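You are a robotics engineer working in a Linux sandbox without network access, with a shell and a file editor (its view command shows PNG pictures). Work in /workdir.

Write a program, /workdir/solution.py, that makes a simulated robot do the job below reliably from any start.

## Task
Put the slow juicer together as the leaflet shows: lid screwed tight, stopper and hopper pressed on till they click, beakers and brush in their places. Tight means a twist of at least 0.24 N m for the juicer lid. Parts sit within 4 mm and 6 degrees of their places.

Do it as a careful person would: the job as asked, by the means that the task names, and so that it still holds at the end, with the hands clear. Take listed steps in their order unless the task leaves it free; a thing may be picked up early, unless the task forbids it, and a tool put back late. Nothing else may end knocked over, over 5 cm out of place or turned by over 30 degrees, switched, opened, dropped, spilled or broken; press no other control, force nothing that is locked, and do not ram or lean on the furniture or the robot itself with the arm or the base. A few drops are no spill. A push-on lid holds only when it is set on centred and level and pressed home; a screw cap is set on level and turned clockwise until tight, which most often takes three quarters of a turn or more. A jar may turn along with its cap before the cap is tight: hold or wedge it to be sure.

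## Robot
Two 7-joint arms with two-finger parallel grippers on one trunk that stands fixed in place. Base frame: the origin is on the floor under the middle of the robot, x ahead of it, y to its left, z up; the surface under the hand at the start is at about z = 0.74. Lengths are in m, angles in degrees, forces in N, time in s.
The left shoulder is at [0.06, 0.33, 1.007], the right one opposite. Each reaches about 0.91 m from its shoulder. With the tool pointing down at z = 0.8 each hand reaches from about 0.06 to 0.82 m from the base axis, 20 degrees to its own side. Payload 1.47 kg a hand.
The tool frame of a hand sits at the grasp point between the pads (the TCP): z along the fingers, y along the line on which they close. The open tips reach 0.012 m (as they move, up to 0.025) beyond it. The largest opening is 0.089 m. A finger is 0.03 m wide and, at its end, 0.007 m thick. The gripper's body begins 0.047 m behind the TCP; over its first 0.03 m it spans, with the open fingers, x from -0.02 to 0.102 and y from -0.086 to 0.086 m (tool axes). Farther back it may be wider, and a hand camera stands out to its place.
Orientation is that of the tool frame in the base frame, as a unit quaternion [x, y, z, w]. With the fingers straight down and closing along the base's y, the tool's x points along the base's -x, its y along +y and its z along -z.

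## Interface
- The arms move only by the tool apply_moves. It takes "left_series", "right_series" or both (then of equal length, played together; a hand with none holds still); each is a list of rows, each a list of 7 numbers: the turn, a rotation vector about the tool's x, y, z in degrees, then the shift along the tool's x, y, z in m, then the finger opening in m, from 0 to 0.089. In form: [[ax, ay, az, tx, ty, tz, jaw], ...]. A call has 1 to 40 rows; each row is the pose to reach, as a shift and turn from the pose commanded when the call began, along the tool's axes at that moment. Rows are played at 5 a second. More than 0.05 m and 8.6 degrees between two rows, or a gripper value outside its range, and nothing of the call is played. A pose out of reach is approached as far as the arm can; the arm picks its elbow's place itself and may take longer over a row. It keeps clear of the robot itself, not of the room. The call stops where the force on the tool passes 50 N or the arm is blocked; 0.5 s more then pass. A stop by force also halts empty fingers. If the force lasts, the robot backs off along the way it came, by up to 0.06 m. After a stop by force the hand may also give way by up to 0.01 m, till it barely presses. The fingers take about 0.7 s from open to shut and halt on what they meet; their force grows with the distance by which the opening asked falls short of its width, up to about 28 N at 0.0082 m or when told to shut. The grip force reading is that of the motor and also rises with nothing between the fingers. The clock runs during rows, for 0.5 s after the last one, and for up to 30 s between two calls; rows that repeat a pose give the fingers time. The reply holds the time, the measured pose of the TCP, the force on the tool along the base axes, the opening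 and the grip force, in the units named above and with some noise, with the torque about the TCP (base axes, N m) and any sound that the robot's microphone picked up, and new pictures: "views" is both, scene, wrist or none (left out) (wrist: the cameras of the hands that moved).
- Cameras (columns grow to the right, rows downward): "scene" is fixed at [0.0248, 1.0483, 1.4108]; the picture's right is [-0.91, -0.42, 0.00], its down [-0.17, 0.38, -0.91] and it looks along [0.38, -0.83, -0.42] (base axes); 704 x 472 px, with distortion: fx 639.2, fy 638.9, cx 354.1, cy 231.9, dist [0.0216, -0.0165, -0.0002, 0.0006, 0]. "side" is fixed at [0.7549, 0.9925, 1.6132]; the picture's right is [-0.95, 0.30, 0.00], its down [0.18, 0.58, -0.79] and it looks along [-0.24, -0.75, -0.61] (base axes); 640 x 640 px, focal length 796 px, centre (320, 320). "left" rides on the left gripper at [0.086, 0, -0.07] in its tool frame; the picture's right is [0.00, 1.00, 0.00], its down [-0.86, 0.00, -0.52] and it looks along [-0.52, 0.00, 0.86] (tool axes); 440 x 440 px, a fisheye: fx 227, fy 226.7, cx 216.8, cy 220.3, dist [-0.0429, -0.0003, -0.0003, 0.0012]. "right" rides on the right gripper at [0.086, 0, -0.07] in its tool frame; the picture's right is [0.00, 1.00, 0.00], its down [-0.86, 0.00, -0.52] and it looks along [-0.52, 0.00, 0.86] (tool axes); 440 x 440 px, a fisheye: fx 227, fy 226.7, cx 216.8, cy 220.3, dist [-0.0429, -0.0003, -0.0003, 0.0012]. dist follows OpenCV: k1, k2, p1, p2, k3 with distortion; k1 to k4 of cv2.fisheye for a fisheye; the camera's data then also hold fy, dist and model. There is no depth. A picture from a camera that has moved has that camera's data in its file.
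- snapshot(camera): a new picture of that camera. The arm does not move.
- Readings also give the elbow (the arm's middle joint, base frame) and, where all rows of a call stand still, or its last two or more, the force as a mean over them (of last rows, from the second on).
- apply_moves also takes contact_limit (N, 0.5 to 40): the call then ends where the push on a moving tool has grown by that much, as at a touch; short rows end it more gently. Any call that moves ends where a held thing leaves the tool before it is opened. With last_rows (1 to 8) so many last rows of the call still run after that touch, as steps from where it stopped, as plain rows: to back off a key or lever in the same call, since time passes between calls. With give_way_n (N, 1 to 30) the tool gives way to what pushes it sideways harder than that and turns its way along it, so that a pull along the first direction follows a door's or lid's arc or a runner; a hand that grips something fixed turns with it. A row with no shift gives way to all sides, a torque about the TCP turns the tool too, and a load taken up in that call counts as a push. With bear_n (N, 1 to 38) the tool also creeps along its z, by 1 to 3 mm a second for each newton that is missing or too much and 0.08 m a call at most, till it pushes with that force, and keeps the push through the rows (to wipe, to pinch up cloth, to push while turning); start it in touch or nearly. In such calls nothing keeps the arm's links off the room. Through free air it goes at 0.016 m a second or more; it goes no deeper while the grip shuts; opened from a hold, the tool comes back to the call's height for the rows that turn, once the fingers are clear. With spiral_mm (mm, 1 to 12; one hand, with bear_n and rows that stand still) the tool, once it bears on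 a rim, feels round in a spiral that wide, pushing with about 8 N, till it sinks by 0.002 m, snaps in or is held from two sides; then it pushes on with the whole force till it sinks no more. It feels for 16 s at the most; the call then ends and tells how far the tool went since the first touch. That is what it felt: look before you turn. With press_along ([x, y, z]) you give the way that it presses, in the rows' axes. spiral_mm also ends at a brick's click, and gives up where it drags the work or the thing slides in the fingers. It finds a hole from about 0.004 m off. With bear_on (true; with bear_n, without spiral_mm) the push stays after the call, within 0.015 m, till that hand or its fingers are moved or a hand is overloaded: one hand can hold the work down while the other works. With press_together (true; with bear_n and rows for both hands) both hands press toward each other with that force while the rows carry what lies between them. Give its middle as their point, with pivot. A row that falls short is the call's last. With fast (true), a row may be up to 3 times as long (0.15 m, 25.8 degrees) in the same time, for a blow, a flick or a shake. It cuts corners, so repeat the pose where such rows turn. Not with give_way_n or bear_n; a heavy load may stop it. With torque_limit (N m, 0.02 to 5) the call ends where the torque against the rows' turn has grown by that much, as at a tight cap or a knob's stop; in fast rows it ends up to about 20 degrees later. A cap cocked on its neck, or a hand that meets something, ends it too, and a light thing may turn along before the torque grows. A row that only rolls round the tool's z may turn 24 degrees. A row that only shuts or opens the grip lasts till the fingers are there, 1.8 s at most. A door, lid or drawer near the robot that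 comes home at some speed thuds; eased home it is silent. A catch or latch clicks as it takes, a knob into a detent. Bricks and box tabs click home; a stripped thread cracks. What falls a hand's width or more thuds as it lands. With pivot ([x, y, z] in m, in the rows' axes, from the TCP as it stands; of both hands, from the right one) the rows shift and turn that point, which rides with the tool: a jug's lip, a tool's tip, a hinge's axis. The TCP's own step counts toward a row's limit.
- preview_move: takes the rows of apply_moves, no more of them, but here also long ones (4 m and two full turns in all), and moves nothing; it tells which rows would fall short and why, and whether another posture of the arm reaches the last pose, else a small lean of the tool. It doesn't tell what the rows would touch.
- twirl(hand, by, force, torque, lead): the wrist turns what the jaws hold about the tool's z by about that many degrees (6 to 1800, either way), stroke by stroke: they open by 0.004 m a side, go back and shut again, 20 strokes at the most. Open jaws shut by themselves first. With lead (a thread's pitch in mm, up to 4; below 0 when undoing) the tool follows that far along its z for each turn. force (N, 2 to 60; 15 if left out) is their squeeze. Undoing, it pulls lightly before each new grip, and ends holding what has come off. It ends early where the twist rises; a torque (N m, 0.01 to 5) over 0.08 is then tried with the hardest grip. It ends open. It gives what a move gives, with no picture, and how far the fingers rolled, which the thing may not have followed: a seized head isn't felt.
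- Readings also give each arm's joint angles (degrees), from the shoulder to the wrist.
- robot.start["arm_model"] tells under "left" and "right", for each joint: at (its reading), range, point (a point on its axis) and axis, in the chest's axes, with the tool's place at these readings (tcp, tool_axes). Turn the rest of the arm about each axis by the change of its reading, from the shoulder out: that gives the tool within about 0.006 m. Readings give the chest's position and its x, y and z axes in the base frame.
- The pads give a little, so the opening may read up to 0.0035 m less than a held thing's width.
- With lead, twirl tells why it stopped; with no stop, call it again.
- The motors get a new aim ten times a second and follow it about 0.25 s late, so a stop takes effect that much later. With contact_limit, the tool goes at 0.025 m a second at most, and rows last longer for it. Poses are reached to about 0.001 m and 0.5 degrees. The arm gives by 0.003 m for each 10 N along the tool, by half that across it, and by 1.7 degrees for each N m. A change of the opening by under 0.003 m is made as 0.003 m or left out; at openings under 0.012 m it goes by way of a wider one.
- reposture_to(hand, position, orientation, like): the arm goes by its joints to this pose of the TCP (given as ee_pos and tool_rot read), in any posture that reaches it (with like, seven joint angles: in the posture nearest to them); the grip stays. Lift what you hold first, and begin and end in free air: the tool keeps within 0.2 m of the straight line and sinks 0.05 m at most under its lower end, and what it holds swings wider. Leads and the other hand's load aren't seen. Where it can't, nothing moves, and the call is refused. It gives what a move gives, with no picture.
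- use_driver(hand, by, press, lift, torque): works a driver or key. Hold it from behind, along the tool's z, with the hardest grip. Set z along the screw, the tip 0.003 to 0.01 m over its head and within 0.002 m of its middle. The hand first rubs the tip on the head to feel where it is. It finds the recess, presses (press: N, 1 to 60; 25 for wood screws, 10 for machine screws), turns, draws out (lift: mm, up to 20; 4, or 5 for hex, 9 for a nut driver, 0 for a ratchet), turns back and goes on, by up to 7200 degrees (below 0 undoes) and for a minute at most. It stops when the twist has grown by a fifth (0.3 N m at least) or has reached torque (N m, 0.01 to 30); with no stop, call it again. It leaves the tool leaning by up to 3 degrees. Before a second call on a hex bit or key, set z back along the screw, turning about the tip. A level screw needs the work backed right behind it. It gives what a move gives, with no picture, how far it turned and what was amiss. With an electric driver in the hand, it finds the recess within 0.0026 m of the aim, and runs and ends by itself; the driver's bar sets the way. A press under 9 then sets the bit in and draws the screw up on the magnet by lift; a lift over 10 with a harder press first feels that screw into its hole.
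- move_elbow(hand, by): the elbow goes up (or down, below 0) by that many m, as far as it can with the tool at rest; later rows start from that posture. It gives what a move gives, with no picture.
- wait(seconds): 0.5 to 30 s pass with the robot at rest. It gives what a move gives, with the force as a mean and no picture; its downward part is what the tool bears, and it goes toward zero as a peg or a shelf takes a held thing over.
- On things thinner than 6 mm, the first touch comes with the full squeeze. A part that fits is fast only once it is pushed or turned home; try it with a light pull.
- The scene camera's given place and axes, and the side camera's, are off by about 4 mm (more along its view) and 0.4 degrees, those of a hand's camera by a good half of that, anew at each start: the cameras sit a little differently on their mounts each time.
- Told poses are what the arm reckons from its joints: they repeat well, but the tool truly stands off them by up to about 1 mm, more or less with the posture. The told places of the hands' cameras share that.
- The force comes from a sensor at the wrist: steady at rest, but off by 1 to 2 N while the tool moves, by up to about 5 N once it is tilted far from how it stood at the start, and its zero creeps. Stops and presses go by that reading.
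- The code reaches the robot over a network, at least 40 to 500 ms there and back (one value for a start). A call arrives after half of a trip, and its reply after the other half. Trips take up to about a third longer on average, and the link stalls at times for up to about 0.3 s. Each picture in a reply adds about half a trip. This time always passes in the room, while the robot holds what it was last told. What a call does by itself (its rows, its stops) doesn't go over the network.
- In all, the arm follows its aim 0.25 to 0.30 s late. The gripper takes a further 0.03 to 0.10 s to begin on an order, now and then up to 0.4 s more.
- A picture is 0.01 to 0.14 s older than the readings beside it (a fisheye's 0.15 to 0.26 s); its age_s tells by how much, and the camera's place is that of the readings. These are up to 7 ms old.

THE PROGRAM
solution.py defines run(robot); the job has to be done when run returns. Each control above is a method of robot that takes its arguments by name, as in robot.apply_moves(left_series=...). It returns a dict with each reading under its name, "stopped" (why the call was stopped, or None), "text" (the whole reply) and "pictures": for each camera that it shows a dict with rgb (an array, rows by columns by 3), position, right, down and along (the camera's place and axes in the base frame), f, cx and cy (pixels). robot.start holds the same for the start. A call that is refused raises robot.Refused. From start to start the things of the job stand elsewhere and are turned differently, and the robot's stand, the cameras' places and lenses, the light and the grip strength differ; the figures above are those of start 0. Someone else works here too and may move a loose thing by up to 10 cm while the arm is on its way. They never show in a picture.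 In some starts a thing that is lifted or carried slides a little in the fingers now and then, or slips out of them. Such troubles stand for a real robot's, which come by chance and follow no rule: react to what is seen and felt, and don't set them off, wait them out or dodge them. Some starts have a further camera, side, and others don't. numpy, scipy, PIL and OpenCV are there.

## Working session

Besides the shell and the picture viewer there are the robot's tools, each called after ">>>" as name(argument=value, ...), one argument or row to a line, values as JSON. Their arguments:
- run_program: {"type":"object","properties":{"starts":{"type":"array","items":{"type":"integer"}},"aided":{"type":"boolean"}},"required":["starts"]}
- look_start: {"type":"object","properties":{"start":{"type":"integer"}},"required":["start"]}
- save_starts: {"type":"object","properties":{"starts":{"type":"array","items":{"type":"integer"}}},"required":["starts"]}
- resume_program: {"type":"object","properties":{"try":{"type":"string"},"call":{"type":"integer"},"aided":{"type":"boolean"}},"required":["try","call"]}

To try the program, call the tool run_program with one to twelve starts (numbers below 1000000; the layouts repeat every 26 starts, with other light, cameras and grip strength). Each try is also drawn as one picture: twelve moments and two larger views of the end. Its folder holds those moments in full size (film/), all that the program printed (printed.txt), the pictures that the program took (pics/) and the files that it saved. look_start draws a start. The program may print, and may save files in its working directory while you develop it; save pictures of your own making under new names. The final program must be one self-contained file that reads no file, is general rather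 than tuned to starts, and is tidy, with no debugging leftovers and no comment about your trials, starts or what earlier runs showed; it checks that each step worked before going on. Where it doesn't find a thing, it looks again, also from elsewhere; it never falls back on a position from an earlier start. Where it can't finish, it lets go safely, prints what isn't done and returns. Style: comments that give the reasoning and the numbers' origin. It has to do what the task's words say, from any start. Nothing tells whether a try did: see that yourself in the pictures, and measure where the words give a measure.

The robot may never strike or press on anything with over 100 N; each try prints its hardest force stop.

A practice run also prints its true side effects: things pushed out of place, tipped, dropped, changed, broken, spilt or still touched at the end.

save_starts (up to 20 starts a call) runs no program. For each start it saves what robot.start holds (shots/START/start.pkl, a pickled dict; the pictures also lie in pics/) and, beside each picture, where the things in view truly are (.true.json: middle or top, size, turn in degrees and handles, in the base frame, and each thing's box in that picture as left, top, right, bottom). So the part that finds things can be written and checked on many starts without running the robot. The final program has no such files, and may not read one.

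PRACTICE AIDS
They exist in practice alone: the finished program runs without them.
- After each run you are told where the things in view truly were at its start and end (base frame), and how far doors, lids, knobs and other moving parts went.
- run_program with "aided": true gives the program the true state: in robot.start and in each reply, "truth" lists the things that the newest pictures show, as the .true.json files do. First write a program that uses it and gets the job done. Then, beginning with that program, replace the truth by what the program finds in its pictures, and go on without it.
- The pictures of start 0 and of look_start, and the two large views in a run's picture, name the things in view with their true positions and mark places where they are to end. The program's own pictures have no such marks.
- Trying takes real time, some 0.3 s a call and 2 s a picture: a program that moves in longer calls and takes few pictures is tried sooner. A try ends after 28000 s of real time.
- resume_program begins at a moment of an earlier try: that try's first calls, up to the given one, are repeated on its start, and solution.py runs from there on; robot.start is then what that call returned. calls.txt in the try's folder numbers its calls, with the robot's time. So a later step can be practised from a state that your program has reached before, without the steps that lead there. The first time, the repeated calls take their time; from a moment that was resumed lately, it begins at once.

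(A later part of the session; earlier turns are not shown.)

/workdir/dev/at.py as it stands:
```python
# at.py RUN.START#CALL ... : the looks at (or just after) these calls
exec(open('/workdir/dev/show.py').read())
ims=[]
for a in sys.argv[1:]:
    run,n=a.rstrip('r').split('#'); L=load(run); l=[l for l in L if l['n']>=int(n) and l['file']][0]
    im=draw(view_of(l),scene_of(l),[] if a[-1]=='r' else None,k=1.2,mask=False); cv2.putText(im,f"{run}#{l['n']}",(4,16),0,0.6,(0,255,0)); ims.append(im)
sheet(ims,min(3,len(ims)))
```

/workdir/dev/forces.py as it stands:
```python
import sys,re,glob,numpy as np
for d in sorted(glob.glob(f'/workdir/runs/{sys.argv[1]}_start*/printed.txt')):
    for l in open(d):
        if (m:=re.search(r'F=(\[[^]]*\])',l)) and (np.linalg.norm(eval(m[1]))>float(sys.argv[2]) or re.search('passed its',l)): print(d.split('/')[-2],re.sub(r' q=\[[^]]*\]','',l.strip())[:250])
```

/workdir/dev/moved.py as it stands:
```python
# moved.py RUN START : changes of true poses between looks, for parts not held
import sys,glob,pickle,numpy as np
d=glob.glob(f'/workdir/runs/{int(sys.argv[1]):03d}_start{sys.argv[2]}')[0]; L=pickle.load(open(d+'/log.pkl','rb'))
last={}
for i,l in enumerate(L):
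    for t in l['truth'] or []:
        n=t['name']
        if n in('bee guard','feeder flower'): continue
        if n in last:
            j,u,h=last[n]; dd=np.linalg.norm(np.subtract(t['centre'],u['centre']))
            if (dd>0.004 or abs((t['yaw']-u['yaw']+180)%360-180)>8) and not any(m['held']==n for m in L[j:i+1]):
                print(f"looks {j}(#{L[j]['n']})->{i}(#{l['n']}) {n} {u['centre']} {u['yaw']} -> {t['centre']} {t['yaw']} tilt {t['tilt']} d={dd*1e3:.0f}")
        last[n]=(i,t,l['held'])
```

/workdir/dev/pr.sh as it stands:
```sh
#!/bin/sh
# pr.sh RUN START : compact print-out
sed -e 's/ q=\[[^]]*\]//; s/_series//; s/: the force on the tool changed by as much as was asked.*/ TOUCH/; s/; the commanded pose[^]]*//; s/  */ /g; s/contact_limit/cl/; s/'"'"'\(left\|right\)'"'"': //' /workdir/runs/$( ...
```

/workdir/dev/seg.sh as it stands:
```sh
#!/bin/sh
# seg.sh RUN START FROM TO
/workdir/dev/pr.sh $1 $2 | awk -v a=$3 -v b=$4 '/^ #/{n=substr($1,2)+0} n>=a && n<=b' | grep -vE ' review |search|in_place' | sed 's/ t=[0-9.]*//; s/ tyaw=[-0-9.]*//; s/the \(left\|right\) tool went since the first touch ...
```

>>> run_program(
  starts=[312,313,314,349],
  aided=true,
)

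```text
start 312: the program ran to its end; ended at 1900 s after 779 calls; force stops 0; side effects: none; picture: runs/045_start312/film.png
truly, at the start (base frame, m): juicer base middle [0.579, -0.039, 0.815], turned -92.0 degrees; juice beaker middle [0.469, 0.188, 0.775], turned -171.0 degrees; pulp beaker middle [0.348, 0.05, 0.775], turned 163.0 degrees; foam sieve middle [0.368, 0.189, 0.753], turned -131.0 degrees; juicing bowl middle [0.626, 0.274, 0.771], turned 99.0 degrees; wiper frame middle [0.383, -0.282, 0.77], turned -125.0 degrees; strainer cone middle [0.543, -0.264, 0.775], turned -95.0 degrees; auger middle [0.723, -0.048, 0.782], turned 81.0 degrees; food pusher middle [0.507, -0.455, 0.788], turned -152.0 degrees; cleaning brush middle [0.445, 0.012, 0.748], turned 20.0 degrees; spout stopper middle [0.763, 0.274, 0.751], turned 85.0 degrees; juicer lid middle [0.738, -0.293, 0.787], turned -92.0 degrees; juicer hopper middle [0.76, 0.185, 0.761], turned 90.0 degrees
truly, at the end (base frame, m): juicer base middle [0.626, -0.016, 0.815], turned -90.0 degrees; juice beaker middle [0.626, 0.079, 0.787], turned 165.0 degrees; pulp beaker middle [0.627, -0.114, 0.787], turned 129.0 degrees; foam sieve middle [0.626, 0.079, 0.817], turned -134.0 degrees; juicing bowl middle [0.635, -0.014, 0.876], turned -90.0 degrees; wiper frame middle [0.625, -0.016, 0.888], turned -86.0 degrees; strainer cone middle [0.625, -0.016, 0.893], turned -82.0 degrees; auger middle [0.625, -0.014, 0.903], turned 83.0 degrees; food pusher middle [0.625, -0.016, 0.998], turned -106.0 degrees; cleaning brush middle [0.57, -0.073, 0.808], turned -94.0 degrees; spout stopper middle [0.625, 0.059, 0.878], turned 42.0 degrees; juicer lid middle [0.625, -0.015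, 0.944], turned 88.0 degrees; juicer hopper middle [0.625, -0.015, 0.999], turned 87.0 degrees; feeder flower middle [0.485, 0.415, 0.746], turned -44.0 degrees; feeder flower middle [0.485, 0.485, 0.746], turned -67.0 degrees; bee guard middle [0.555, 0.415, 0.748], turned 90.0 degrees

start 313: the program ran to its end; ended at 1220 s after 609 calls; force stops 0; side effects: none; picture: runs/045_start313/film.png
truly, at the start (base frame, m): juicer base middle [0.583, -0.023, 0.815], turned -86.0 degrees; juice beaker middle [0.34, 0.05, 0.775], turned -180.0 degrees; pulp beaker middle [0.518, -0.39, 0.775], turned 49.0 degrees; foam sieve middle [0.439, 0.154, 0.753], turned -87.0 degrees; juicing bowl middle [0.594, 0.265, 0.771], turned -114.0 degrees; wiper frame middle [0.423, -0.207, 0.77], turned -175.0 degrees; strainer cone middle [0.544, -0.282, 0.775], turned -105.0 degrees; auger middle [0.737, -0.066, 0.782], turned 125.0 degrees; food pusher middle [0.764, -0.229, 0.788], turned 143.0 degrees; cleaning brush middle [0.428, 0.027, 0.748], turned 3.0 degrees; spout stopper middle [0.635, -0.198, 0.751], turned -42.0 degrees; juicer lid middle [0.758, -0.363, 0.787], turned 84.0 degrees; juicer hopper middle [0.852, 0.253, 0.761], turned -97.0 degrees
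truly, at the end (base frame, m): juicer base middle [0.583, -0.023, 0.815], turned -86.0 degrees; juice beaker middle [0.577, 0.073, 0.787], turned -176.0 degrees; pulp beaker middle [0.591, -0.119, 0.787], turned 102.0 degrees; foam sieve middle [0.577, 0.073, 0.817], turned -154.0 degrees; juicing bowl middle [0.592, -0.02, 0.876], turned -86.0 degrees; wiper frame middle [0.582, -0.021, 0.888], turned -174.0 degrees; strainer cone middle [0.582, -0.023, 0.893], turned -106.0 degrees; auger middle [0.581, -0.022, 0.903], turned 129.0 degrees; food pusher middle [0.583, -0.023, 0.998], turned 162.0 degrees; cleaning brush middle [0.53, -0.082, 0.808], turned -87.0 degrees; spout stopper middle [0.577, 0.052, 0.878], turned 21.0 degrees; juicer lid middle [0.582, -0.022, 0.944], turned 76.0 degrees; juicer hopper middle [0.582, -0.022, 0.999], turned -94.0 degrees; feeder flower middle [0.485, 0.415, 0.746], turned -44.0 degrees; feeder flower middle [0.485, 0.485, 0.746], turned -67.0 degrees; bee guard middle [0.555, 0.415, 0.748], turned 90.0 degrees

start 314: the program ran to its end; ended at 1621 s after 714 calls; force stops 0; side effects: none; picture: runs/045_start314/film.png
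truly, at the start (base frame, m): juicer base middle [0.59, -0.03, 0.815], turned -90.0 degrees; juice beaker middle [0.424, 0.244, 0.775], turned 60.0 degrees; pulp beaker middle [0.367, -0.167, 0.775], turned -138.0 degrees; foam sieve middle [0.366, 0.06, 0.753], turned 1.0 degrees; juicing bowl middle [0.638, 0.248, 0.771], turned -88.0 degrees; wiper frame middle [0.369, -0.385, 0.77], turned 26.0 degrees; strainer cone middle [0.566, -0.268, 0.775], turned -98.0 degrees; auger middle [0.746, 0.034, 0.782], turned 70.0 degrees; food pusher middle [0.723, -0.253, 0.788], turned 131.0 degrees; cleaning brush middle [0.457, 0.049, 0.748], turned 24.0 degrees; spout stopper middle [0.494, 0.257, 0.751], turned -94.0 degrees; juicer lid middle [0.724, -0.391, 0.787], turned 82.0 degrees; juicer hopper middle [0.76, 0.185, 0.761], turned 90.0 degrees
truly, at the end (base frame, m): juicer base middle [0.59, -0.03, 0.815], turned -90.0 degrees; juice beaker middle [0.59, 0.065, 0.787], turned 75.0 degrees; pulp beaker middle [0.59, -0.125, 0.787], turned -136.0 degrees; foam sieve middle [0.59, 0.065, 0.817], turned 0.0 degrees; juicing bowl middle [0.6, -0.027, 0.876], turned -90.0 degrees; wiper frame middle [0.591, -0.029, 0.888], turned 96.0 degrees; strainer cone middle [0.59, -0.029, 0.893], turned -103.0 degrees; auger middle [0.59, -0.028, 0.903], turned 75.0 degrees; food pusher middle [0.591, -0.029, 0.998], turned 132.0 degrees; cleaning brush middle [0.534, -0.086, 0.808], turned -91.0 degrees; spout stopper middle [0.591, 0.045, 0.878], turned -123.0 degrees; juicer lid middle [0.591, -0.029, 0.944], turned -36.0 degrees; juicer hopper middle [0.591, -0.029, 0.999], turned 89.0 degrees; feeder flower middle [0.485, 0.415, 0.746], turned -44.0 degrees; feeder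 flower middle [0.485, 0.485, 0.746], turned -67.0 degrees; bee guard middle [0.555, 0.415, 0.748], turned 90.0 degrees

start 349: the program ran to its end; ended at 1494 s after 691 calls; force stops 0; side effects: none; picture: runs/045_start349/film.png
truly, at the start (base frame, m): juicer base middle [0.576, -0.012, 0.815], turned -91.0 degrees; juice beaker middle [0.355, 0.077, 0.775], turned 124.0 degrees; pulp beaker middle [0.329, -0.124, 0.775], turned -164.0 degrees; foam sieve middle [0.429, 0.278, 0.753], turned -67.0 degrees; juicing bowl middle [0.654, 0.284, 0.771], turned -96.0 degrees; wiper frame middle [0.302, -0.326, 0.77], turned 5.0 degrees; strainer cone middle [0.59, -0.278, 0.775], turned -77.0 degrees; auger middle [0.712, -0.169, 0.782], turned -74.0 degrees; food pusher middle [0.733, -0.283, 0.788], turned -140.0 degrees; cleaning brush middle [0.431, -0.085, 0.748], turned 27.0 degrees; spout stopper middle [0.693, 0.13, 0.751], turned 177.0 degrees; juicer lid middle [0.652, -0.411, 0.787], turned 83.0 degrees; juicer hopper middle [0.726, 0.023, 0.761], turned 84.0 degrees; feeder flower middle [0.485, 0.415, 0.746], turned -44.0 degrees; bee guard middle [0.555, 0.415, 0.748], turned 90.0 degrees; bee guard middle [0.625, 0.415, 0.748], turned 90.0 degrees
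truly, at the end (base frame, m): juicer base middle [0.576, -0.012, 0.815], turned -91.0 degrees; juice beaker middle [0.578, 0.084, 0.787], turned 109.0 degrees; pulp beaker middle [0.574, -0.106, 0.787], turned -119.0 degrees; foam sieve middle [0.577, 0.084, 0.817], turned -107.0 degrees; juicing bowl middle [0.587, -0.011, 0.876], turned -90.0 degrees; wiper frame middle [0.578, -0.013, 0.888], turned 2.0 degrees; strainer cone middle [0.577, -0.012, 0.893], turned -74.0 degrees; auger middle [0.578, -0.013, 0.903], turned -65.0 degrees; food pusher middle [0.578, -0.012, 0.998], turned -51.0 degrees; cleaning brush middle [0.519, -0.067, 0.808], turned -91.0 degrees; spout stopper middle [0.577, 0.062, 0.878], turned 163.0 degrees; juicer lid middle [0.577, -0.012, 0.944], turned -9.0 degrees; juicer hopper middle [0.577, -0.012, 0.999], turned 88.0 degrees; feeder flower middle [0.485, 0.415, 0.746], turned -44.0 degrees; feeder flower middle [0.485, 0.485, 0.746], turned -67.0 degrees; bee guard middle [0.555, 0.415, 0.748], turned 90.0 degrees
```

```bash
cd /workdir; for s in 312 313 314 349; do echo "== $s"; awk '/^    #/{n=$1} /^(Setback|Traceback|REFUSED|Not done|The juicer|[A-Za-z]*Error)/{print n, substr($0,1,110)}' runs/045_start$s/printed.txt | sed 's/Setback: //' | tr '\n' ';'; echo; done; export OMP_NUM_THREADS=1; python dev/moved.py 45 312 | grep -i base; python dev/forces.py 45 12 | cut -c1-200 | head -40
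```

```text
== 312
#34 FORCED aside;#53 the base is not where it was;#136 the auger is nowhere to be seen;#161 FORCED aside;#190 FORCED loss of foam sieve;#318 FORCED aside;#433 the auger is nowhere to be seen;#481 FORCED aside;#527 FORCED loss of juicer lid;#556 FORCED loss of juicer hopper;#585 FORCED aside;#616 FORCED unseen juicer hopper;#632 FORCED loss of juicer hopper;#689 FORCED aside;#777 The juicer is put together.;
== 313
#30 FORCED loss of juice beaker;#101 FORCED aside;#119 FORCED loss of juice beaker;#195 FORCED loss of juicing bowl;#275 FORCED loss of strainer cone;#354 FORCED cocked lid;#426 FORCED unseen juicer hopper;#442 FORCED loss of food pusher;#490 FORCED aside;#551 the cleaning brush does not go down;#563 FORCED unseen cleaning brush;#607 The juicer is put together.;
== 314
#54 the pulp beaker is not where it was;#86 FORCED aside;#136 FORCED loss of juicing bowl;#164 the juicing bowl slipped out of the fingers;#211 FORCED aside;#265 FORCED aside;#362 FORCED cocked lid;#415 FORCED aside;#434 the juicer hopper slipped out of the fingers;#501 FORCED loss of food pusher;#549 FORCED aside;#642 FORCED unseen juicer hopper;#663 FORCED unseen food pusher;#687 FORCED unseen cleaning brush;#712 The juicer is put together.;
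== 349
#50 FORCED loss of pulp beaker;#78 FORCED aside;#94 FORCED loss of base;#115 FORCED unseen juice beaker;#170 FORCED unseen foam sieve;#182 FORCED loss of juicing bowl;#261 FORCED loss of wiper frame;#295 FORCED aside;#327 FORCED aside;#398 FORCED cocked lid;#450 FORCED aside;#480 FORCED loss of juicer hopper;#517 FORCED aside;#531 FORCED loss of juicer hopper;#580 FORCED aside;#665 FORCED unseen juicer hopper;#689 The juicer is put together.;
looks 7(#26)->8(#30) juicer base [0.579, -0.039, 0.815] -92.0 -> [0.606, 0.019, 0.815] -92.0 tilt 0 d=64
looks 8(#30)->9(#37) juicer base [0.606, 0.019, 0.815] -92.0 -> [0.615, 0.007, 0.815] -91.0 tilt 0 d=15
looks 10(#48)->11(#54) juicer base [0.615, 0.007, 0.815] -91.0 -> [0.626, -0.013, 0.815] -90.0 tilt 0 d=23
```

```bash
cd /workdir && export OMP_NUM_THREADS=1; python dev/moved.py 45 312 | head -12; dev/seg.sh 45 312 26 58 | cut -c1-230; python dev/at.py 45.312#30 45.312#34 45.312#37 45.312#48 45.312#54 45.312#60
```

```text
looks 7(#26)->8(#30) juicer base [0.579, -0.039, 0.815] -92.0 -> [0.606, 0.019, 0.815] -92.0 tilt 0 d=64
looks 8(#30)->9(#37) juicer base [0.606, 0.019, 0.815] -92.0 -> [0.615, 0.007, 0.815] -91.0 tilt 0 d=15
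looks 10(#48)->11(#54) juicer base [0.615, 0.007, 0.815] -91.0 -> [0.626, -0.013, 0.815] -90.0 tilt 0 d=23
looks 110(#544)->111(#551) juicer lid [0.627, -0.015, 0.947] -93.0 -> [0.628, -0.016, 0.944] 88.0 tilt 0 d=3
looks 147(#740)->148(#751) cleaning brush [0.568, -0.07, 0.808] -17.0 -> [0.57, -0.071, 0.808] -77.0 tilt 0 d=2
looks 148(#751)->149(#759) cleaning brush [0.57, -0.071, 0.808] -77.0 -> [0.57, -0.073, 0.808] -94.0 tilt 0 d=2
 #27 apply r p=[ 640. -200.3 1030. ] F=[-0.2, 0.3, 0.8] M=[-0.04, -0.03, 0.0] w=78.0 {1} 
 #28 repos r p=[470.2 188.6 871.5] F=[0.2, 0.0, 0.7] M=[0.0, 0.01, 0.01] w=78.0 {} 
 #29 wait r p=[469.8 189. 871.5] F=[0.3, 0.3, 0.7] M=[-0.04, 0.04, 0.0] w=78.0 {} 
 confirm juice beaker s=0.96 n=199 c=[468.7 188.8 775. ] yaw=-2.2 tilt=0.0 | err=[-0.3 0.8 0. ] ttilt=0
 #31 apply r p=[468.4 188.4 803.5] F=[0.2, 0.2, 0.3] M=[-0.02, 0.03, 0.0] w=78.0 {5, 'cl': 6} 
 #32 apply r p=[468.3 188.4 803.5] F=[0.0, 0.1, 0.4] M=[-0.02, 0.01, 0.0] w=57.9 {1} 
 #33 apply r p=[468.7 188.6 839. ] F=[0.2, 0.1, 0.0] M=[0.0, 0.02, 0.0] w=57.9 {6} 
FAULT ('aside', 'juice beaker')
 #34 apply r p=[575.9 69.1 842.6] F=[-7.3, 10.8, 1.3] M=[0.19, 0.12, -0.02] w=56.1 {23} 
Setback: FORCED aside
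 #35 apply r p=[489.1 219.3 833.8] F=[0.0, 0.2, 0.0] M=[-0.03, 0.0, 0.01] w=56.1 {23} 
 #36 wait r p=[489.2 219.2 833.9] F=[-0.2, 0.1, 0.3] M=[-0.01, -0.03, 0.01] w=56.1 {} 
 swung juice beaker s=0.81 n=198 c=[484.7 228.3 805.5] yaw=-15.7 tilt=0.7 | err=[-0.3 1.3 1.5] ttilt=0 d=11.5
 #38 apply r p=[485. 221.6 804.9] F=[0.2, 0.1, 1.2] M=[-0.03, 0.06, 0.01] w=56.1 {22, 'cl': 4} ["stop19 TOUCH
 #39 apply r p=[485. 221.5 804.9] F=[-0.1, 0.3, 0.5] M=[-0.04, -0.01, 0.01] w=78.0 {1} 
 #40 apply r p=[484. 222.5 849.7] F=[-0.2, 0.2, 0.2] M=[-0.03, -0.02, 0.0] w=78.0 {4} 
PLAN juice beaker cost=0.8 left grip=0 pitch=0 0.5s
 #41 apply r p=[483.6 222.2 871.5] F=[0.0, 0.1, 0.4] M=[0.0, 0.0, 0.0] w=78.0 {2} 
 #42 repos r p=[ 502.1 -58.8 1060.8] F=[0.0, 0.2, 0.6] M=[-0.05, 0.0, 0.01] w=78.0 {} 
 #43 repos r p=[ 332.6 -256.2 1046.9] F=[0.1, 0.6, 0.7] M=[-0.08, 0.02, 0.01] w=78.0 {} 
 #44 repos r p=[ 299.7 -330. 1047.1] F=[0.0, 0.5, 0.4] M=[-0.08, -0.01, 0.01] w=78.0 {} 
 #45 apply l p=[ 299.9 329.9 1047. ] F=[-0.2, -0.5, 0.0] M=[0.05, -0.02, 0.0] w=78.0 {1} 
 #46 repos l p=[480.3 229.2 871.2] F=[0.1, -0.8, -0.3] M=[0.08, 0.02, 0.0] w=78.0 {} 
 #47 wait l p=[480.5 229.6 871.3] F=[0.1, 0.1, 0.2] M=[-0.02, 0.01, 0.0] w=78.0 {} 
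 confirm juice beaker s=0.91 n=199 c=[481.5 229.1 775. ] yaw=-15.0 tilt=0.0 | err=[1.5 0.1 0. ] ttilt=0
 #49 apply l p=[481.3 229.6 803. ] F=[-0.6, -0.5, 0.0] M=[0.06, -0.1, 0.01] w=78.0 {5, 'cl': 6} 
 #50 apply l p=[481.2 229.6 803.1] F=[-0.2, -0.4, 0.1] M=[0.07, -0.04, 0.0] w=56.1 {1} 
 #51 apply l p=[481.9 229.1 837.8] F=[-0.3, -0.3, -0.8] M=[0.02, -0.05, -0.01] w=56.1 {6} 
 #52 apply l p=[584.3 70.9 839.1] F=[-4.6, 14.0, 3.2] M=[0.12, 0.11, 0.13] w=56.1 {23} 
 #53 wait l p=[584.1 68.7 839.9] F=[-5.1, 14.0, 1.9] M=[-0.1, -0.24, 0.22] w=56.1 {} 
 swung juice beaker s=0.83 n=181 c=[585.1 68.8 812.4] yaw=-16.4 tilt=0.5 | err=[1.1 0.8 0.4] ttilt=0 d=1.2
 confirm base s=0.07 n=299 UNSURE c=[580.1 -35.9 814.5] yaw=-87.4 tilt=0.0 | err=[-45.9 -22.9 -0.5] ttilt=0
Setback: the base is not where it was
 #55 apply l p=[582.4 59.4 921.2] F=[0.2, -0.6, -0.6] M=[0.08, 0.03, 0.0] w=56.1 {5} 
 #56 repos l p=[ 299.4 330.3 1047. ] F=[0.3, -0.3, 0.1] M=[0.04, 0.04, 0.0] w=56.1 {} 
 #57 apply r p=[ 300.2 -330.5 1047.1] F=[-0.1, 0.1, 0.1] M=[-0.01, 0.0, 0.01] w=88.8 {1} 
 #58 repos r p=[ 381.5 -147.6 1047. ] F=[-0.2, -0.2, 0.6] M=[0.04, -0.04, 0.0] w=88.8 {} 
```

View /workdir/v/a.png

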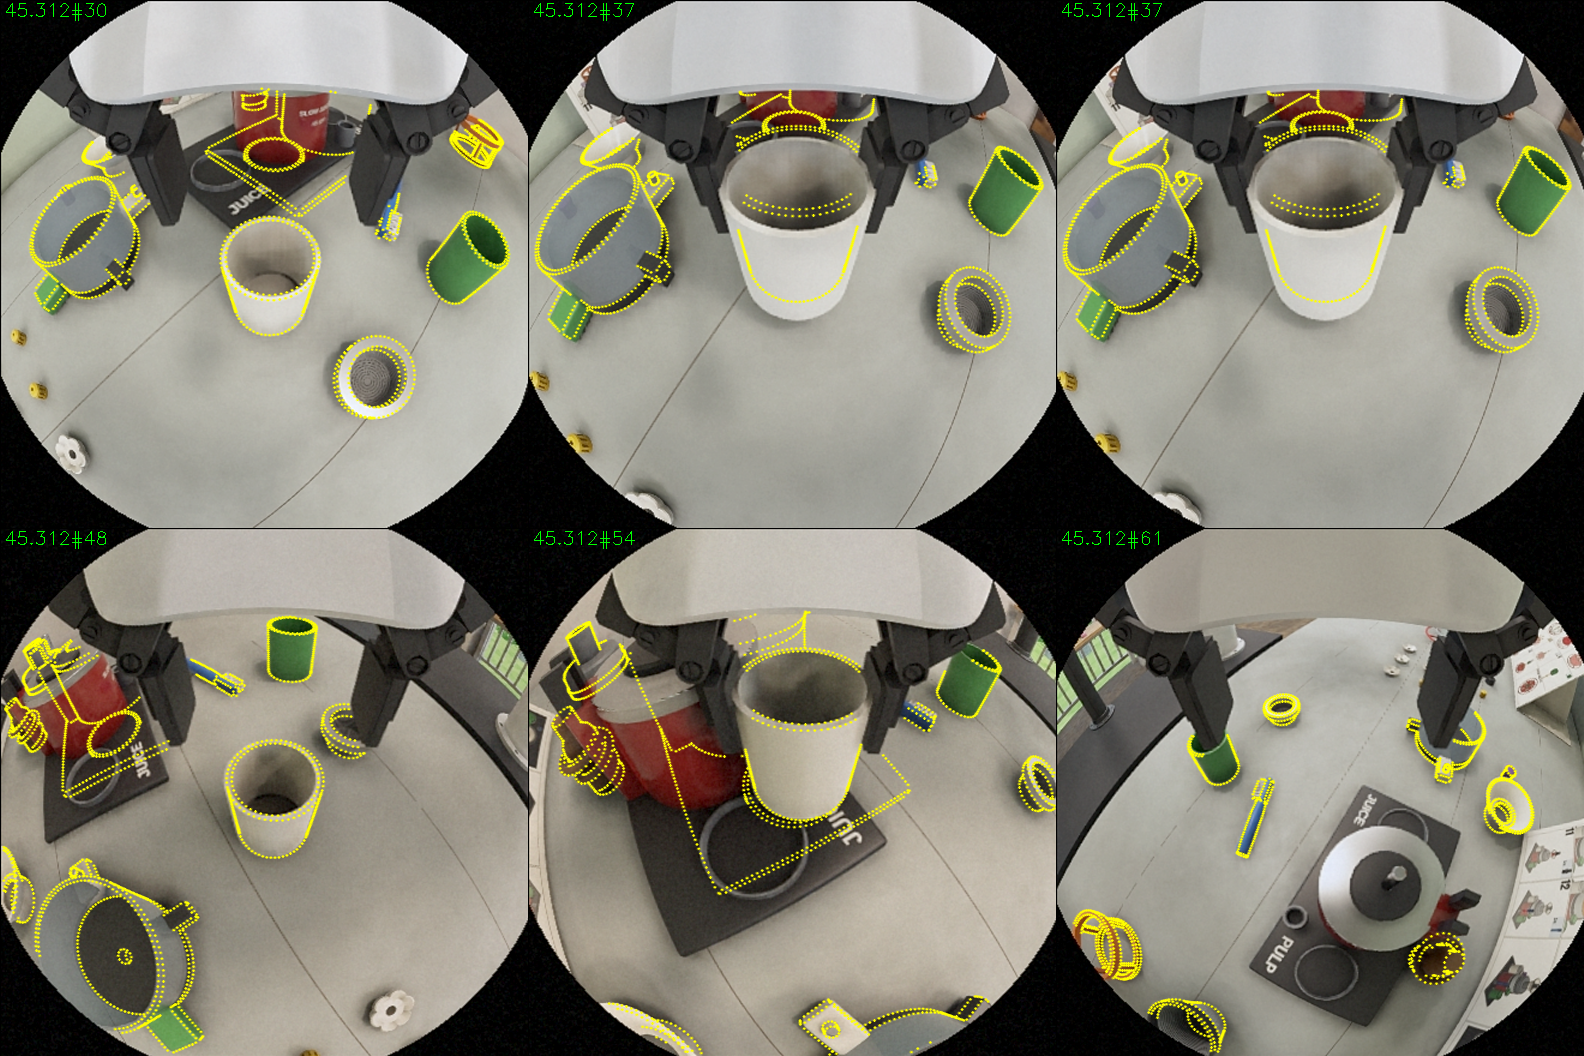

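```bash
cd /workdir; export OMP_NUM_THREADS=1; sed -n '/^class Sighting/,$p' src/40_sight.py | head -120; cat dev/show.py; dev/seg.sh 45 312 58 136 | grep -v -E "^ #" | grep -E "auger|HUNT|VAIN|Setback" | cut -c1-170 | head -40
```

```text
# show.py run i j k ... : wrist pictures (index into the run's log) with the believed edges drawn
import sys,glob; sys.path.insert(0,'/workdir/dev')
from common import truth,start,sheet,loadpics
for f in sorted(glob.glob('/workdir/src/*.py'))+['/workdir/dev/hooks.py']: exec(compile(open(f).read(),f,'exec'))
import json
def load(run):
    run,_,st=str(run).partition('.')
    d=glob.glob(f'/workdir/runs/{int(run):03d}_start{st or "*"}')[0]; L=pickle.load(open(d+'/log.pkl','rb'))
    fs=[f for f in sorted(glob.glob(d+'/pics/*.png')) if f.endswith(('left.png','right.png'))]
    pos=[np.array(json.load(open(f[:-4]+'.json'))['position']) for f in fs]; i=0
    for l in L:
        while i<len(fs) and norm(pos[i]-l['cam']['position'])>2e-4: i+=1
        l['file']=fs[i] if i<len(fs) else None; i+=1
    return L
def view_of(l,mount=None):
    return View(dict(l['cam'],rgb=cv2.imread(l['file'])[...,::-1].copy()),l['mount'] if mount is None else mount,l['tool'],hand_balls(l['jaw']))
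def scene_of(l):
    at={ALL[n]:T for n,T in l['at'].items()}
    if l['held']: at[ALL[l['held']]]=l['tool']@l['hold']
    return at
def draw(v,at,parts=None,k=1.5,focus=None,size=None,mask=True):
    size=size or int(440*k); c=np.array([220,220.])
    if focus is not None:
        a=v.project(carry(at[focus],focus.solid.points)); c=(a.min(0)+a.max(0))/2; k=size/((a.max(0)-a.min(0)).max()+24)
    M=np.array([[-k,0,size/2+k*c[0]],[0,-k,size/2+k*c[1]]])
    im=cv2.warpAffine(v.picture['rgb'][...,::-1],M,(size,size),flags=cv2.INTER_CUBIC); im=(255*(im/255.)**0.75).astype(np.uint8)
    if mask: cv2.drawContours(im,cv2.findContours(np.uint8(cv2.warpAffine(v.usable,M,(size,size))>.5),cv2.RETR_LIST,cv2.CHAIN_APPROX_NONE)[0],-1,(255,0,255))
    for p in (at if parts is None else parts):
        P,D=v.edges(p.solid,at[p],[(o.solid,T) for o,T in at.items() if o is not p])
        if len(P):
            for q in v.project(carry(at[p],P))@M[:,:2].T+M[:,2]: cv2.circle(im,(int(round(q[0]*8)),int(round(q[1]*8))),6,(0,255,255),-1,cv2.LINE_AA,3)
    return im
if __name__=='__main__' and sys.argv[0].endswith('show.py'):
    L=load(sys.argv[1]); ims=[]
    for i in map(int,sys.argv[2:]):
        l=L[i]; im=draw(view_of(l),scene_of(l),k=1.4); cv2.putText(im,f"{i%len(L)} #{l['n']}",(4,16),0,0.6,(0,255,0)); ims.append(im)
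    sheet(ims,min(3,len(ims)))
HUNT base c=[626.1 -15.1 814.5] yaw=-89.8 tilt=0.0 | err=[ 0.1 0.9 -0.5] ttilt=0 34s
CLOSELY auger from c=[724.7 -49.5 782. ] yaw=48.2 tilt=0.0 | err=[-0.3 -0.5 0. ] ttilt=0 merit=1.25 16s
VAIN auger c=[724.7 -49.5 782. ] yaw=48.2 tilt=0.0 | err=[-0.3 -0.5 0. ] ttilt=0
Setback: the auger is nowhere to be seen
```

```bash
cd /workdir && cat src/45_search.py
```

```text
# ---------------------------------------------------------------------------
# Finding a part anywhere: colour and unexplained edges narrow down where to
# try its own edges, and the spots where those match best are fitted closely.
# ---------------------------------------------------------------------------

CELL = 0.06                               # a part's edges look much the same within such a cube
SLIDES = twist(steps(30, 4), steps(30, 4))[:, :3]
SHIFTS = twist(steps(27, 6), steps(27, 6), steps(27, 6))[:, :3]
# Directions of a part's axis, spread over the sphere some 20 degrees apart by the golden angle.
ATTITUDES = np.array([turn("z", 137.5 * k) @ turn("y", np.degrees(np.arccos(1 - k / 49.5)))
                      for k in range(100)])


Find = namedtuple("Find", "merit T")
PLAIN, FAINT = 1.0, 0.8                   # a part that is there has a merit of 1.1 to 2.2


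def likeliest(finds):
    return max(finds, key=lambda find: find.merit, default=Find(0, None))


def mean_shade(views, part, T, others):
    return np.concatenate([view.shade(part, T, others) for view in views] + [[0]]).mean()


def tinged(shade):
    """1 where a part's colour shows at all, falling to 0 where it does not."""
    return np.minimum(1, shade / 0.15)


def is_lying(T):
    return 20 < tilt_of(T) < 160


def any_way_round(rests):
    return np.array([spin @ rest for rest in rests
                     for spin in (SPINS if is_lying(rest) else SPINS[:1])])


def middle_of(part, T):
    """The point half way up a part's axis."""
    return carry(T, part.solid.middle * UP)[0]


def nearest_views(views, point, count, others=()):
    showing = [view for view in views if view.shows(point[None])[0]]
    return sorted(showing, key=lambda view: norm(view.eye - point)
                  - view.shows(point[None], others)[0])[:count]


def edge_score(views, solid, T, poses):
    """The share of the edges, as they show at T, that the views bear out at each of the poses."""
    seen = [(view, *view.edges(solid, T)) for view in views]
    count = sum(len(P) for _, P, _ in seen)
    skip = count // 400 + 1
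    support = (view.support(P[::skip], D[::skip], poses) for view, P, D in seen if len(P))
    return sum(support, np.zeros(len(poses))) * skip / (count + 10)


def tuft_stripes(views, T):
    """How plainly the cross stripes of the tufts show where a brush at T has its bristles."""
    spots = T @ small(twist(y=(7, 9, 11), z=range(82, 110)))
    return sum(view.support(np.zeros((1, 3)), np.eye(3)[1], spots).clip(0).mean() for view in views)


def spin_to_match(views, part, T):
    """T turned about the part's own axis to where its spouts, ribs or bristles show."""
    near = nearest_views(views, middle_of(part, T), 4)
    if part is BRUSH and is_lying(T) and abs(T[2, 1]) < 1e-6:          # on either side of its head
        return max(T @ SPINS[::12], key=lambda side: tuft_stripes(near, side))
    if not part.period:
        return T
    spins, tries = T @ SPINS[:part.period // 15], small(twist(about_z=steps(6, 3)))
    scores = np.array([edge_score(near, part.solid, spin, spin @ tries) for spin in spins])
    k, j = np.unravel_index(scores.argmax(), scores.shape)
    return spins[k] @ tries[j]


def mouth_shade(views, T, others):
    """How plainly a beaker's top end is hollow; below 0 if it is flat.

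    A mouth is darker inside than on its rim, by a tenth at least. A foot is lit evenly.
    """
    top, shade = T @ shift(z=JUICE.solid.height), 0.0
    rings = [carry(top, radius * MM * SPINS[:, :3, 0]) for radius in (27, 15)]
    for view in views:
        shown = [P[view.shows(P, others)] for P in rings]
        if min(map(len, shown)) > 12 and unit(view.eye - top[:3, 3]) @ top[:3, 2] > 0.2:
            rim, inside = (np.median(sample(view.tint, view.project(P[None]))[..., 0])
                           for P in shown)
            shade += np.clip(rim - inside - 0.1, -0.2, 0.2)
    return shade


def end_to_match(views, part, T, others):
    """End for end a beaker has much the same edges; T, turned over if the shade calls for it."""
    if part not in (JUICE, PULP):
        return T
    over = T @ shift(z=part.solid.height) @ turn("x", 180)
    return over if mouth_shade(views, over, others) > mouth_shade(views, T, others) + 0.05 else T


class Sighting:
    """A part matched near the pose T, from which it may be off by the spread along frame's axes."""

    def __init__(self, views, part, T, others, frame, spread):
        self.T, self.score, self.count = fit(views, part.solid, T, others, frame, spread)
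        self.shown = self.count >= 15
        if part is STOPPER:               # it has too few edges to be told by them alone
            self.score *= tinged(mean_shade(views, part, self.T, others))

    @property
    def sure(self):
        """A part that is there bears out over half of its edges; clutter reaches a third."""
        return self.shown and self.score > 0.38


def sight_resting(views, part, T, others, reach, spin=4):
    """Match a part that may have slid (mm) and turned a little on what it rests on."""
    return Sighting(views, part, T, others, pose(middle_of(part, T)),
                    twist(reach, reach, about_z=spin if part.period or is_lying(T) else 0))


def sight_either(views, part, T, others, frame, close, wide):
    """Match within the close spread, unless the wide one clearly does better."""
    near, far = (Sighting(views, part, T, others, frame, spread) for spread in (close, wide))
    far = Sighting(views, part, far.T, others, frame, wide / 3)     # its edges as they now show
    far.score -= 0.03 + 0.4 / np.sqrt(far.count + 1)                # what freedom gains by chance
    return far if far.score > near.score else near


class Search:
    """A search for one part in views; `fresh` are the same without the edges of the others."""

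    def __init__(self, part, views, others, fresh=None):
        self.part, self.views, self.others = part, views, others
        self.fresh = fresh or [view.without(others, others) for view in views]
        self.hues = {view: np.dstack([likeness(view.tint, part.colour) * view.usable, view.usable])
                     for view in self.fresh}
        self.outline = cache(self.outline)

    def outline(self, distance, tilt):
        """Some 60 points of the body's edges, seen from so many cm and degrees off its axis."""
        body = self.part.body
        P, D = body.edges(body.middle * UP + turn("y", tilt)[:3, 2] * distance / 100, 3 * MM)
        return P[::len(P) // 70 + 1], D[::len(P) // 70 + 1]

    def shade(self, views, T, shifts):
        """How much of the part's colour shows where it would be after each of the shifts."""
        P = carry(T, self.part.spots)
        hue, seen = sum(sample(self.hues[view], view.shifted(P, shifts)).sum(1)
                        for view in views).T
        return hue / (seen + 5)

    def guess(self, views, T, shifts):
        """The best of the shifts from T, by a quick look at outline and colour."""
        support, count = np.zeros(len(shifts)), 10
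        for view in views:
            x, y, z = carry(inverse(T), view.eye)[0] - self.part.body.middle * UP
            tilt = np.degrees(np.arctan2(np.hypot(x, y), z))
            P, D = self.outline(5 * round(norm([x, y, z]) * 20), 4 * round(tilt / 4))
            if not len(P):                            # the camera would be inside it
                continue
            facing = T @ turn("z", np.degrees(np.arctan2(y, x)))
            pixels = view.shifted(carry(facing, P), shifts)
            ways = np.float32(view.lay(P, D, facing)[1])
            support += view.agreement(pixels, ways, rough=shifts is SHIFTS)
            count = count + sample(view.usable, pixels).sum(1)
        best = np.argsort(-support / count)[:20]
        shade = self.shade(views, T, shifts[best])
        merit = ((support / count)[best] + 0.2 * shade) * tinged(shade)
        return Find(merit.max(), pose(shifts[best[merit.argmax()]]) @ T)

    def promise(self, cells):
        """Unexplained edges in the part's colour at a cell's best quarter, in all views but one."""
        quarters, amounts = np.vstack(cells[:, None] + twist((-15, 15), (-15, 15))[:, :3]), []
        for view in self.fresh:
            hue = cv2.dilate(self.hues[view][..., 0], None)
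            edges = cv2.blur(norm(view.rough_flow) * hue, (9, 9))
            pixels = view.project(quarters[:, None] + SHIFTS[::13] * (0.7, 0.7, 1))
            shown = view.shows(quarters, self.others)
            amounts.append(np.where(shown, sample(edges, pixels).max(1), np.nan))
        amounts = np.sort(amounts, 0)
        second = np.fmax(amounts[0], amounts[min(1, len(amounts) - 1)])
        return np.nan_to_num(second).reshape(-1, 4).max(1)

    def can_rest(self, solid, T, slack):
        """Whether a solid at T is in nothing else, and is borne on all sides of its middle."""
        P = carry(T, solid.points)
        gaps = np.min([P[:, 2] - TABLE] + [other.distance(carry(inverse(at), P))
                                           for other, at in self.others], 0)
        reaches = (P[gaps < slack] - middle_of(self.part, T)) @ SPINS[:, :3, 0].T
        return np.mean(gaps < -1 * MM) < 0.15 and reaches.max(0, initial=-1).min() > -2 * slack

    def examine(self, T, close):
        """A close match near T, and its merit. The part may lean on something."""
        part, near = self.part, nearest_views(self.views, middle_of(self.part, T), 5)
        for _ in range(2 if part.period else 1):
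            T = spin_to_match(near, part, T)
            seen = Sighting(near, part, T, self.others, pose(middle_of(part, T)), close)
            T = seen.T
        wide = close if part is BASE else twist(4, 4, 7, 7, 7, 4)
        freed = sight_either(near, part, T, self.others, pose(middle_of(part, T)), close / 2, wide)
        at_rest = (one for one in (freed, seen) if self.can_rest(part.solid, one.T, 6 * MM))
        seen = next(at_rest, None)
        fresh = nearest_views(self.fresh, middle_of(part, T), 5)
        if not (fresh and seen and seen.sure):
            return Find(0, T)
        # Most of its edges have to be its own, unless nearly all match, and its colour has to show.
        _, own, _ = fit(fresh, part.solid, seen.T, self.others, seen.T, twist(0.1))
        own = max(own, 2 * seen.score - 1)
        shade = mean_shade(fresh, part, seen.T, self.others)
        merit = (own > 0.3) * tinged(shade) * (seen.score + own + 0.5 * shade)
        return Find(merit, seen.T)

    def near(self, T):
        return self.examine(T, twist(2, 2, 2, 2, 2, 5))

    def best(self, cells, poses, shifts, close):
        """The likeliest find at one of the poses, shifted to one of the cells."""
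        guesses = []
        count = 36 + 100 // len(poses) + len(cells) // 16       # some 10 to 40 s of computing
        for cell in cells[np.argsort(-self.promise(cells))[:count]]:
            if near := nearest_views(self.fresh, cell, 4, self.others):
                guesses += [self.guess(near, pose(cell) @ T, shifts) for T in poses]
        guesses.sort(key=lambda guess: -guess.merit)
        guesses = list(islice((guess for guess in guesses[:400]
                               if self.can_rest(self.part.body, guess.T, 12 * MM)), 8))
        return likeliest(self.examine(guess.T, close) for guess in guesses
                         if guess.merit > 0.75 * guesses[0].merit)

    def on_table(self, cells, rests):
        """cells: their middles, all at one height."""
        poses = shift(z=-cells[0, 2]) @ any_way_round(rests)
        return self.best(cells, poses, SLIDES, twist(4, 4, about_z=5))

    def level(self, cells):
        """The part may lie on or in something as it would on the table."""
        poses = [pose(-middle_of(self.part, T)) @ T for T in any_way_round(self.part.rests)]
        return self.best(cells, poses, SHIFTS, twist(4, 4, 4, about_z=5))

    def anyhow(self, cells):
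        """The part may lean on something, at any angle."""
        poses = ATTITUDES @ shift(z=-self.part.solid.middle[2])
        return self.best(cells, poses, SHIFTS, twist(4, 4, 4, 7, 7, 7))

    def closely(self, T):
        """The best account of a part that seems to be at T. Freer poses gain more by chance."""
        cell = middle_of(self.part, T)[None]
        finds = [self.on_table(cell, self.part.rests), self.level(cell), self.near(T),
                 self.anyhow(cell)]
        merit, T = finds[np.argmax([find.merit - 0.04 * k for k, find in enumerate(finds)])]
        return Find(merit, end_to_match(self.views, self.part, T, self.others) if merit else T)
```

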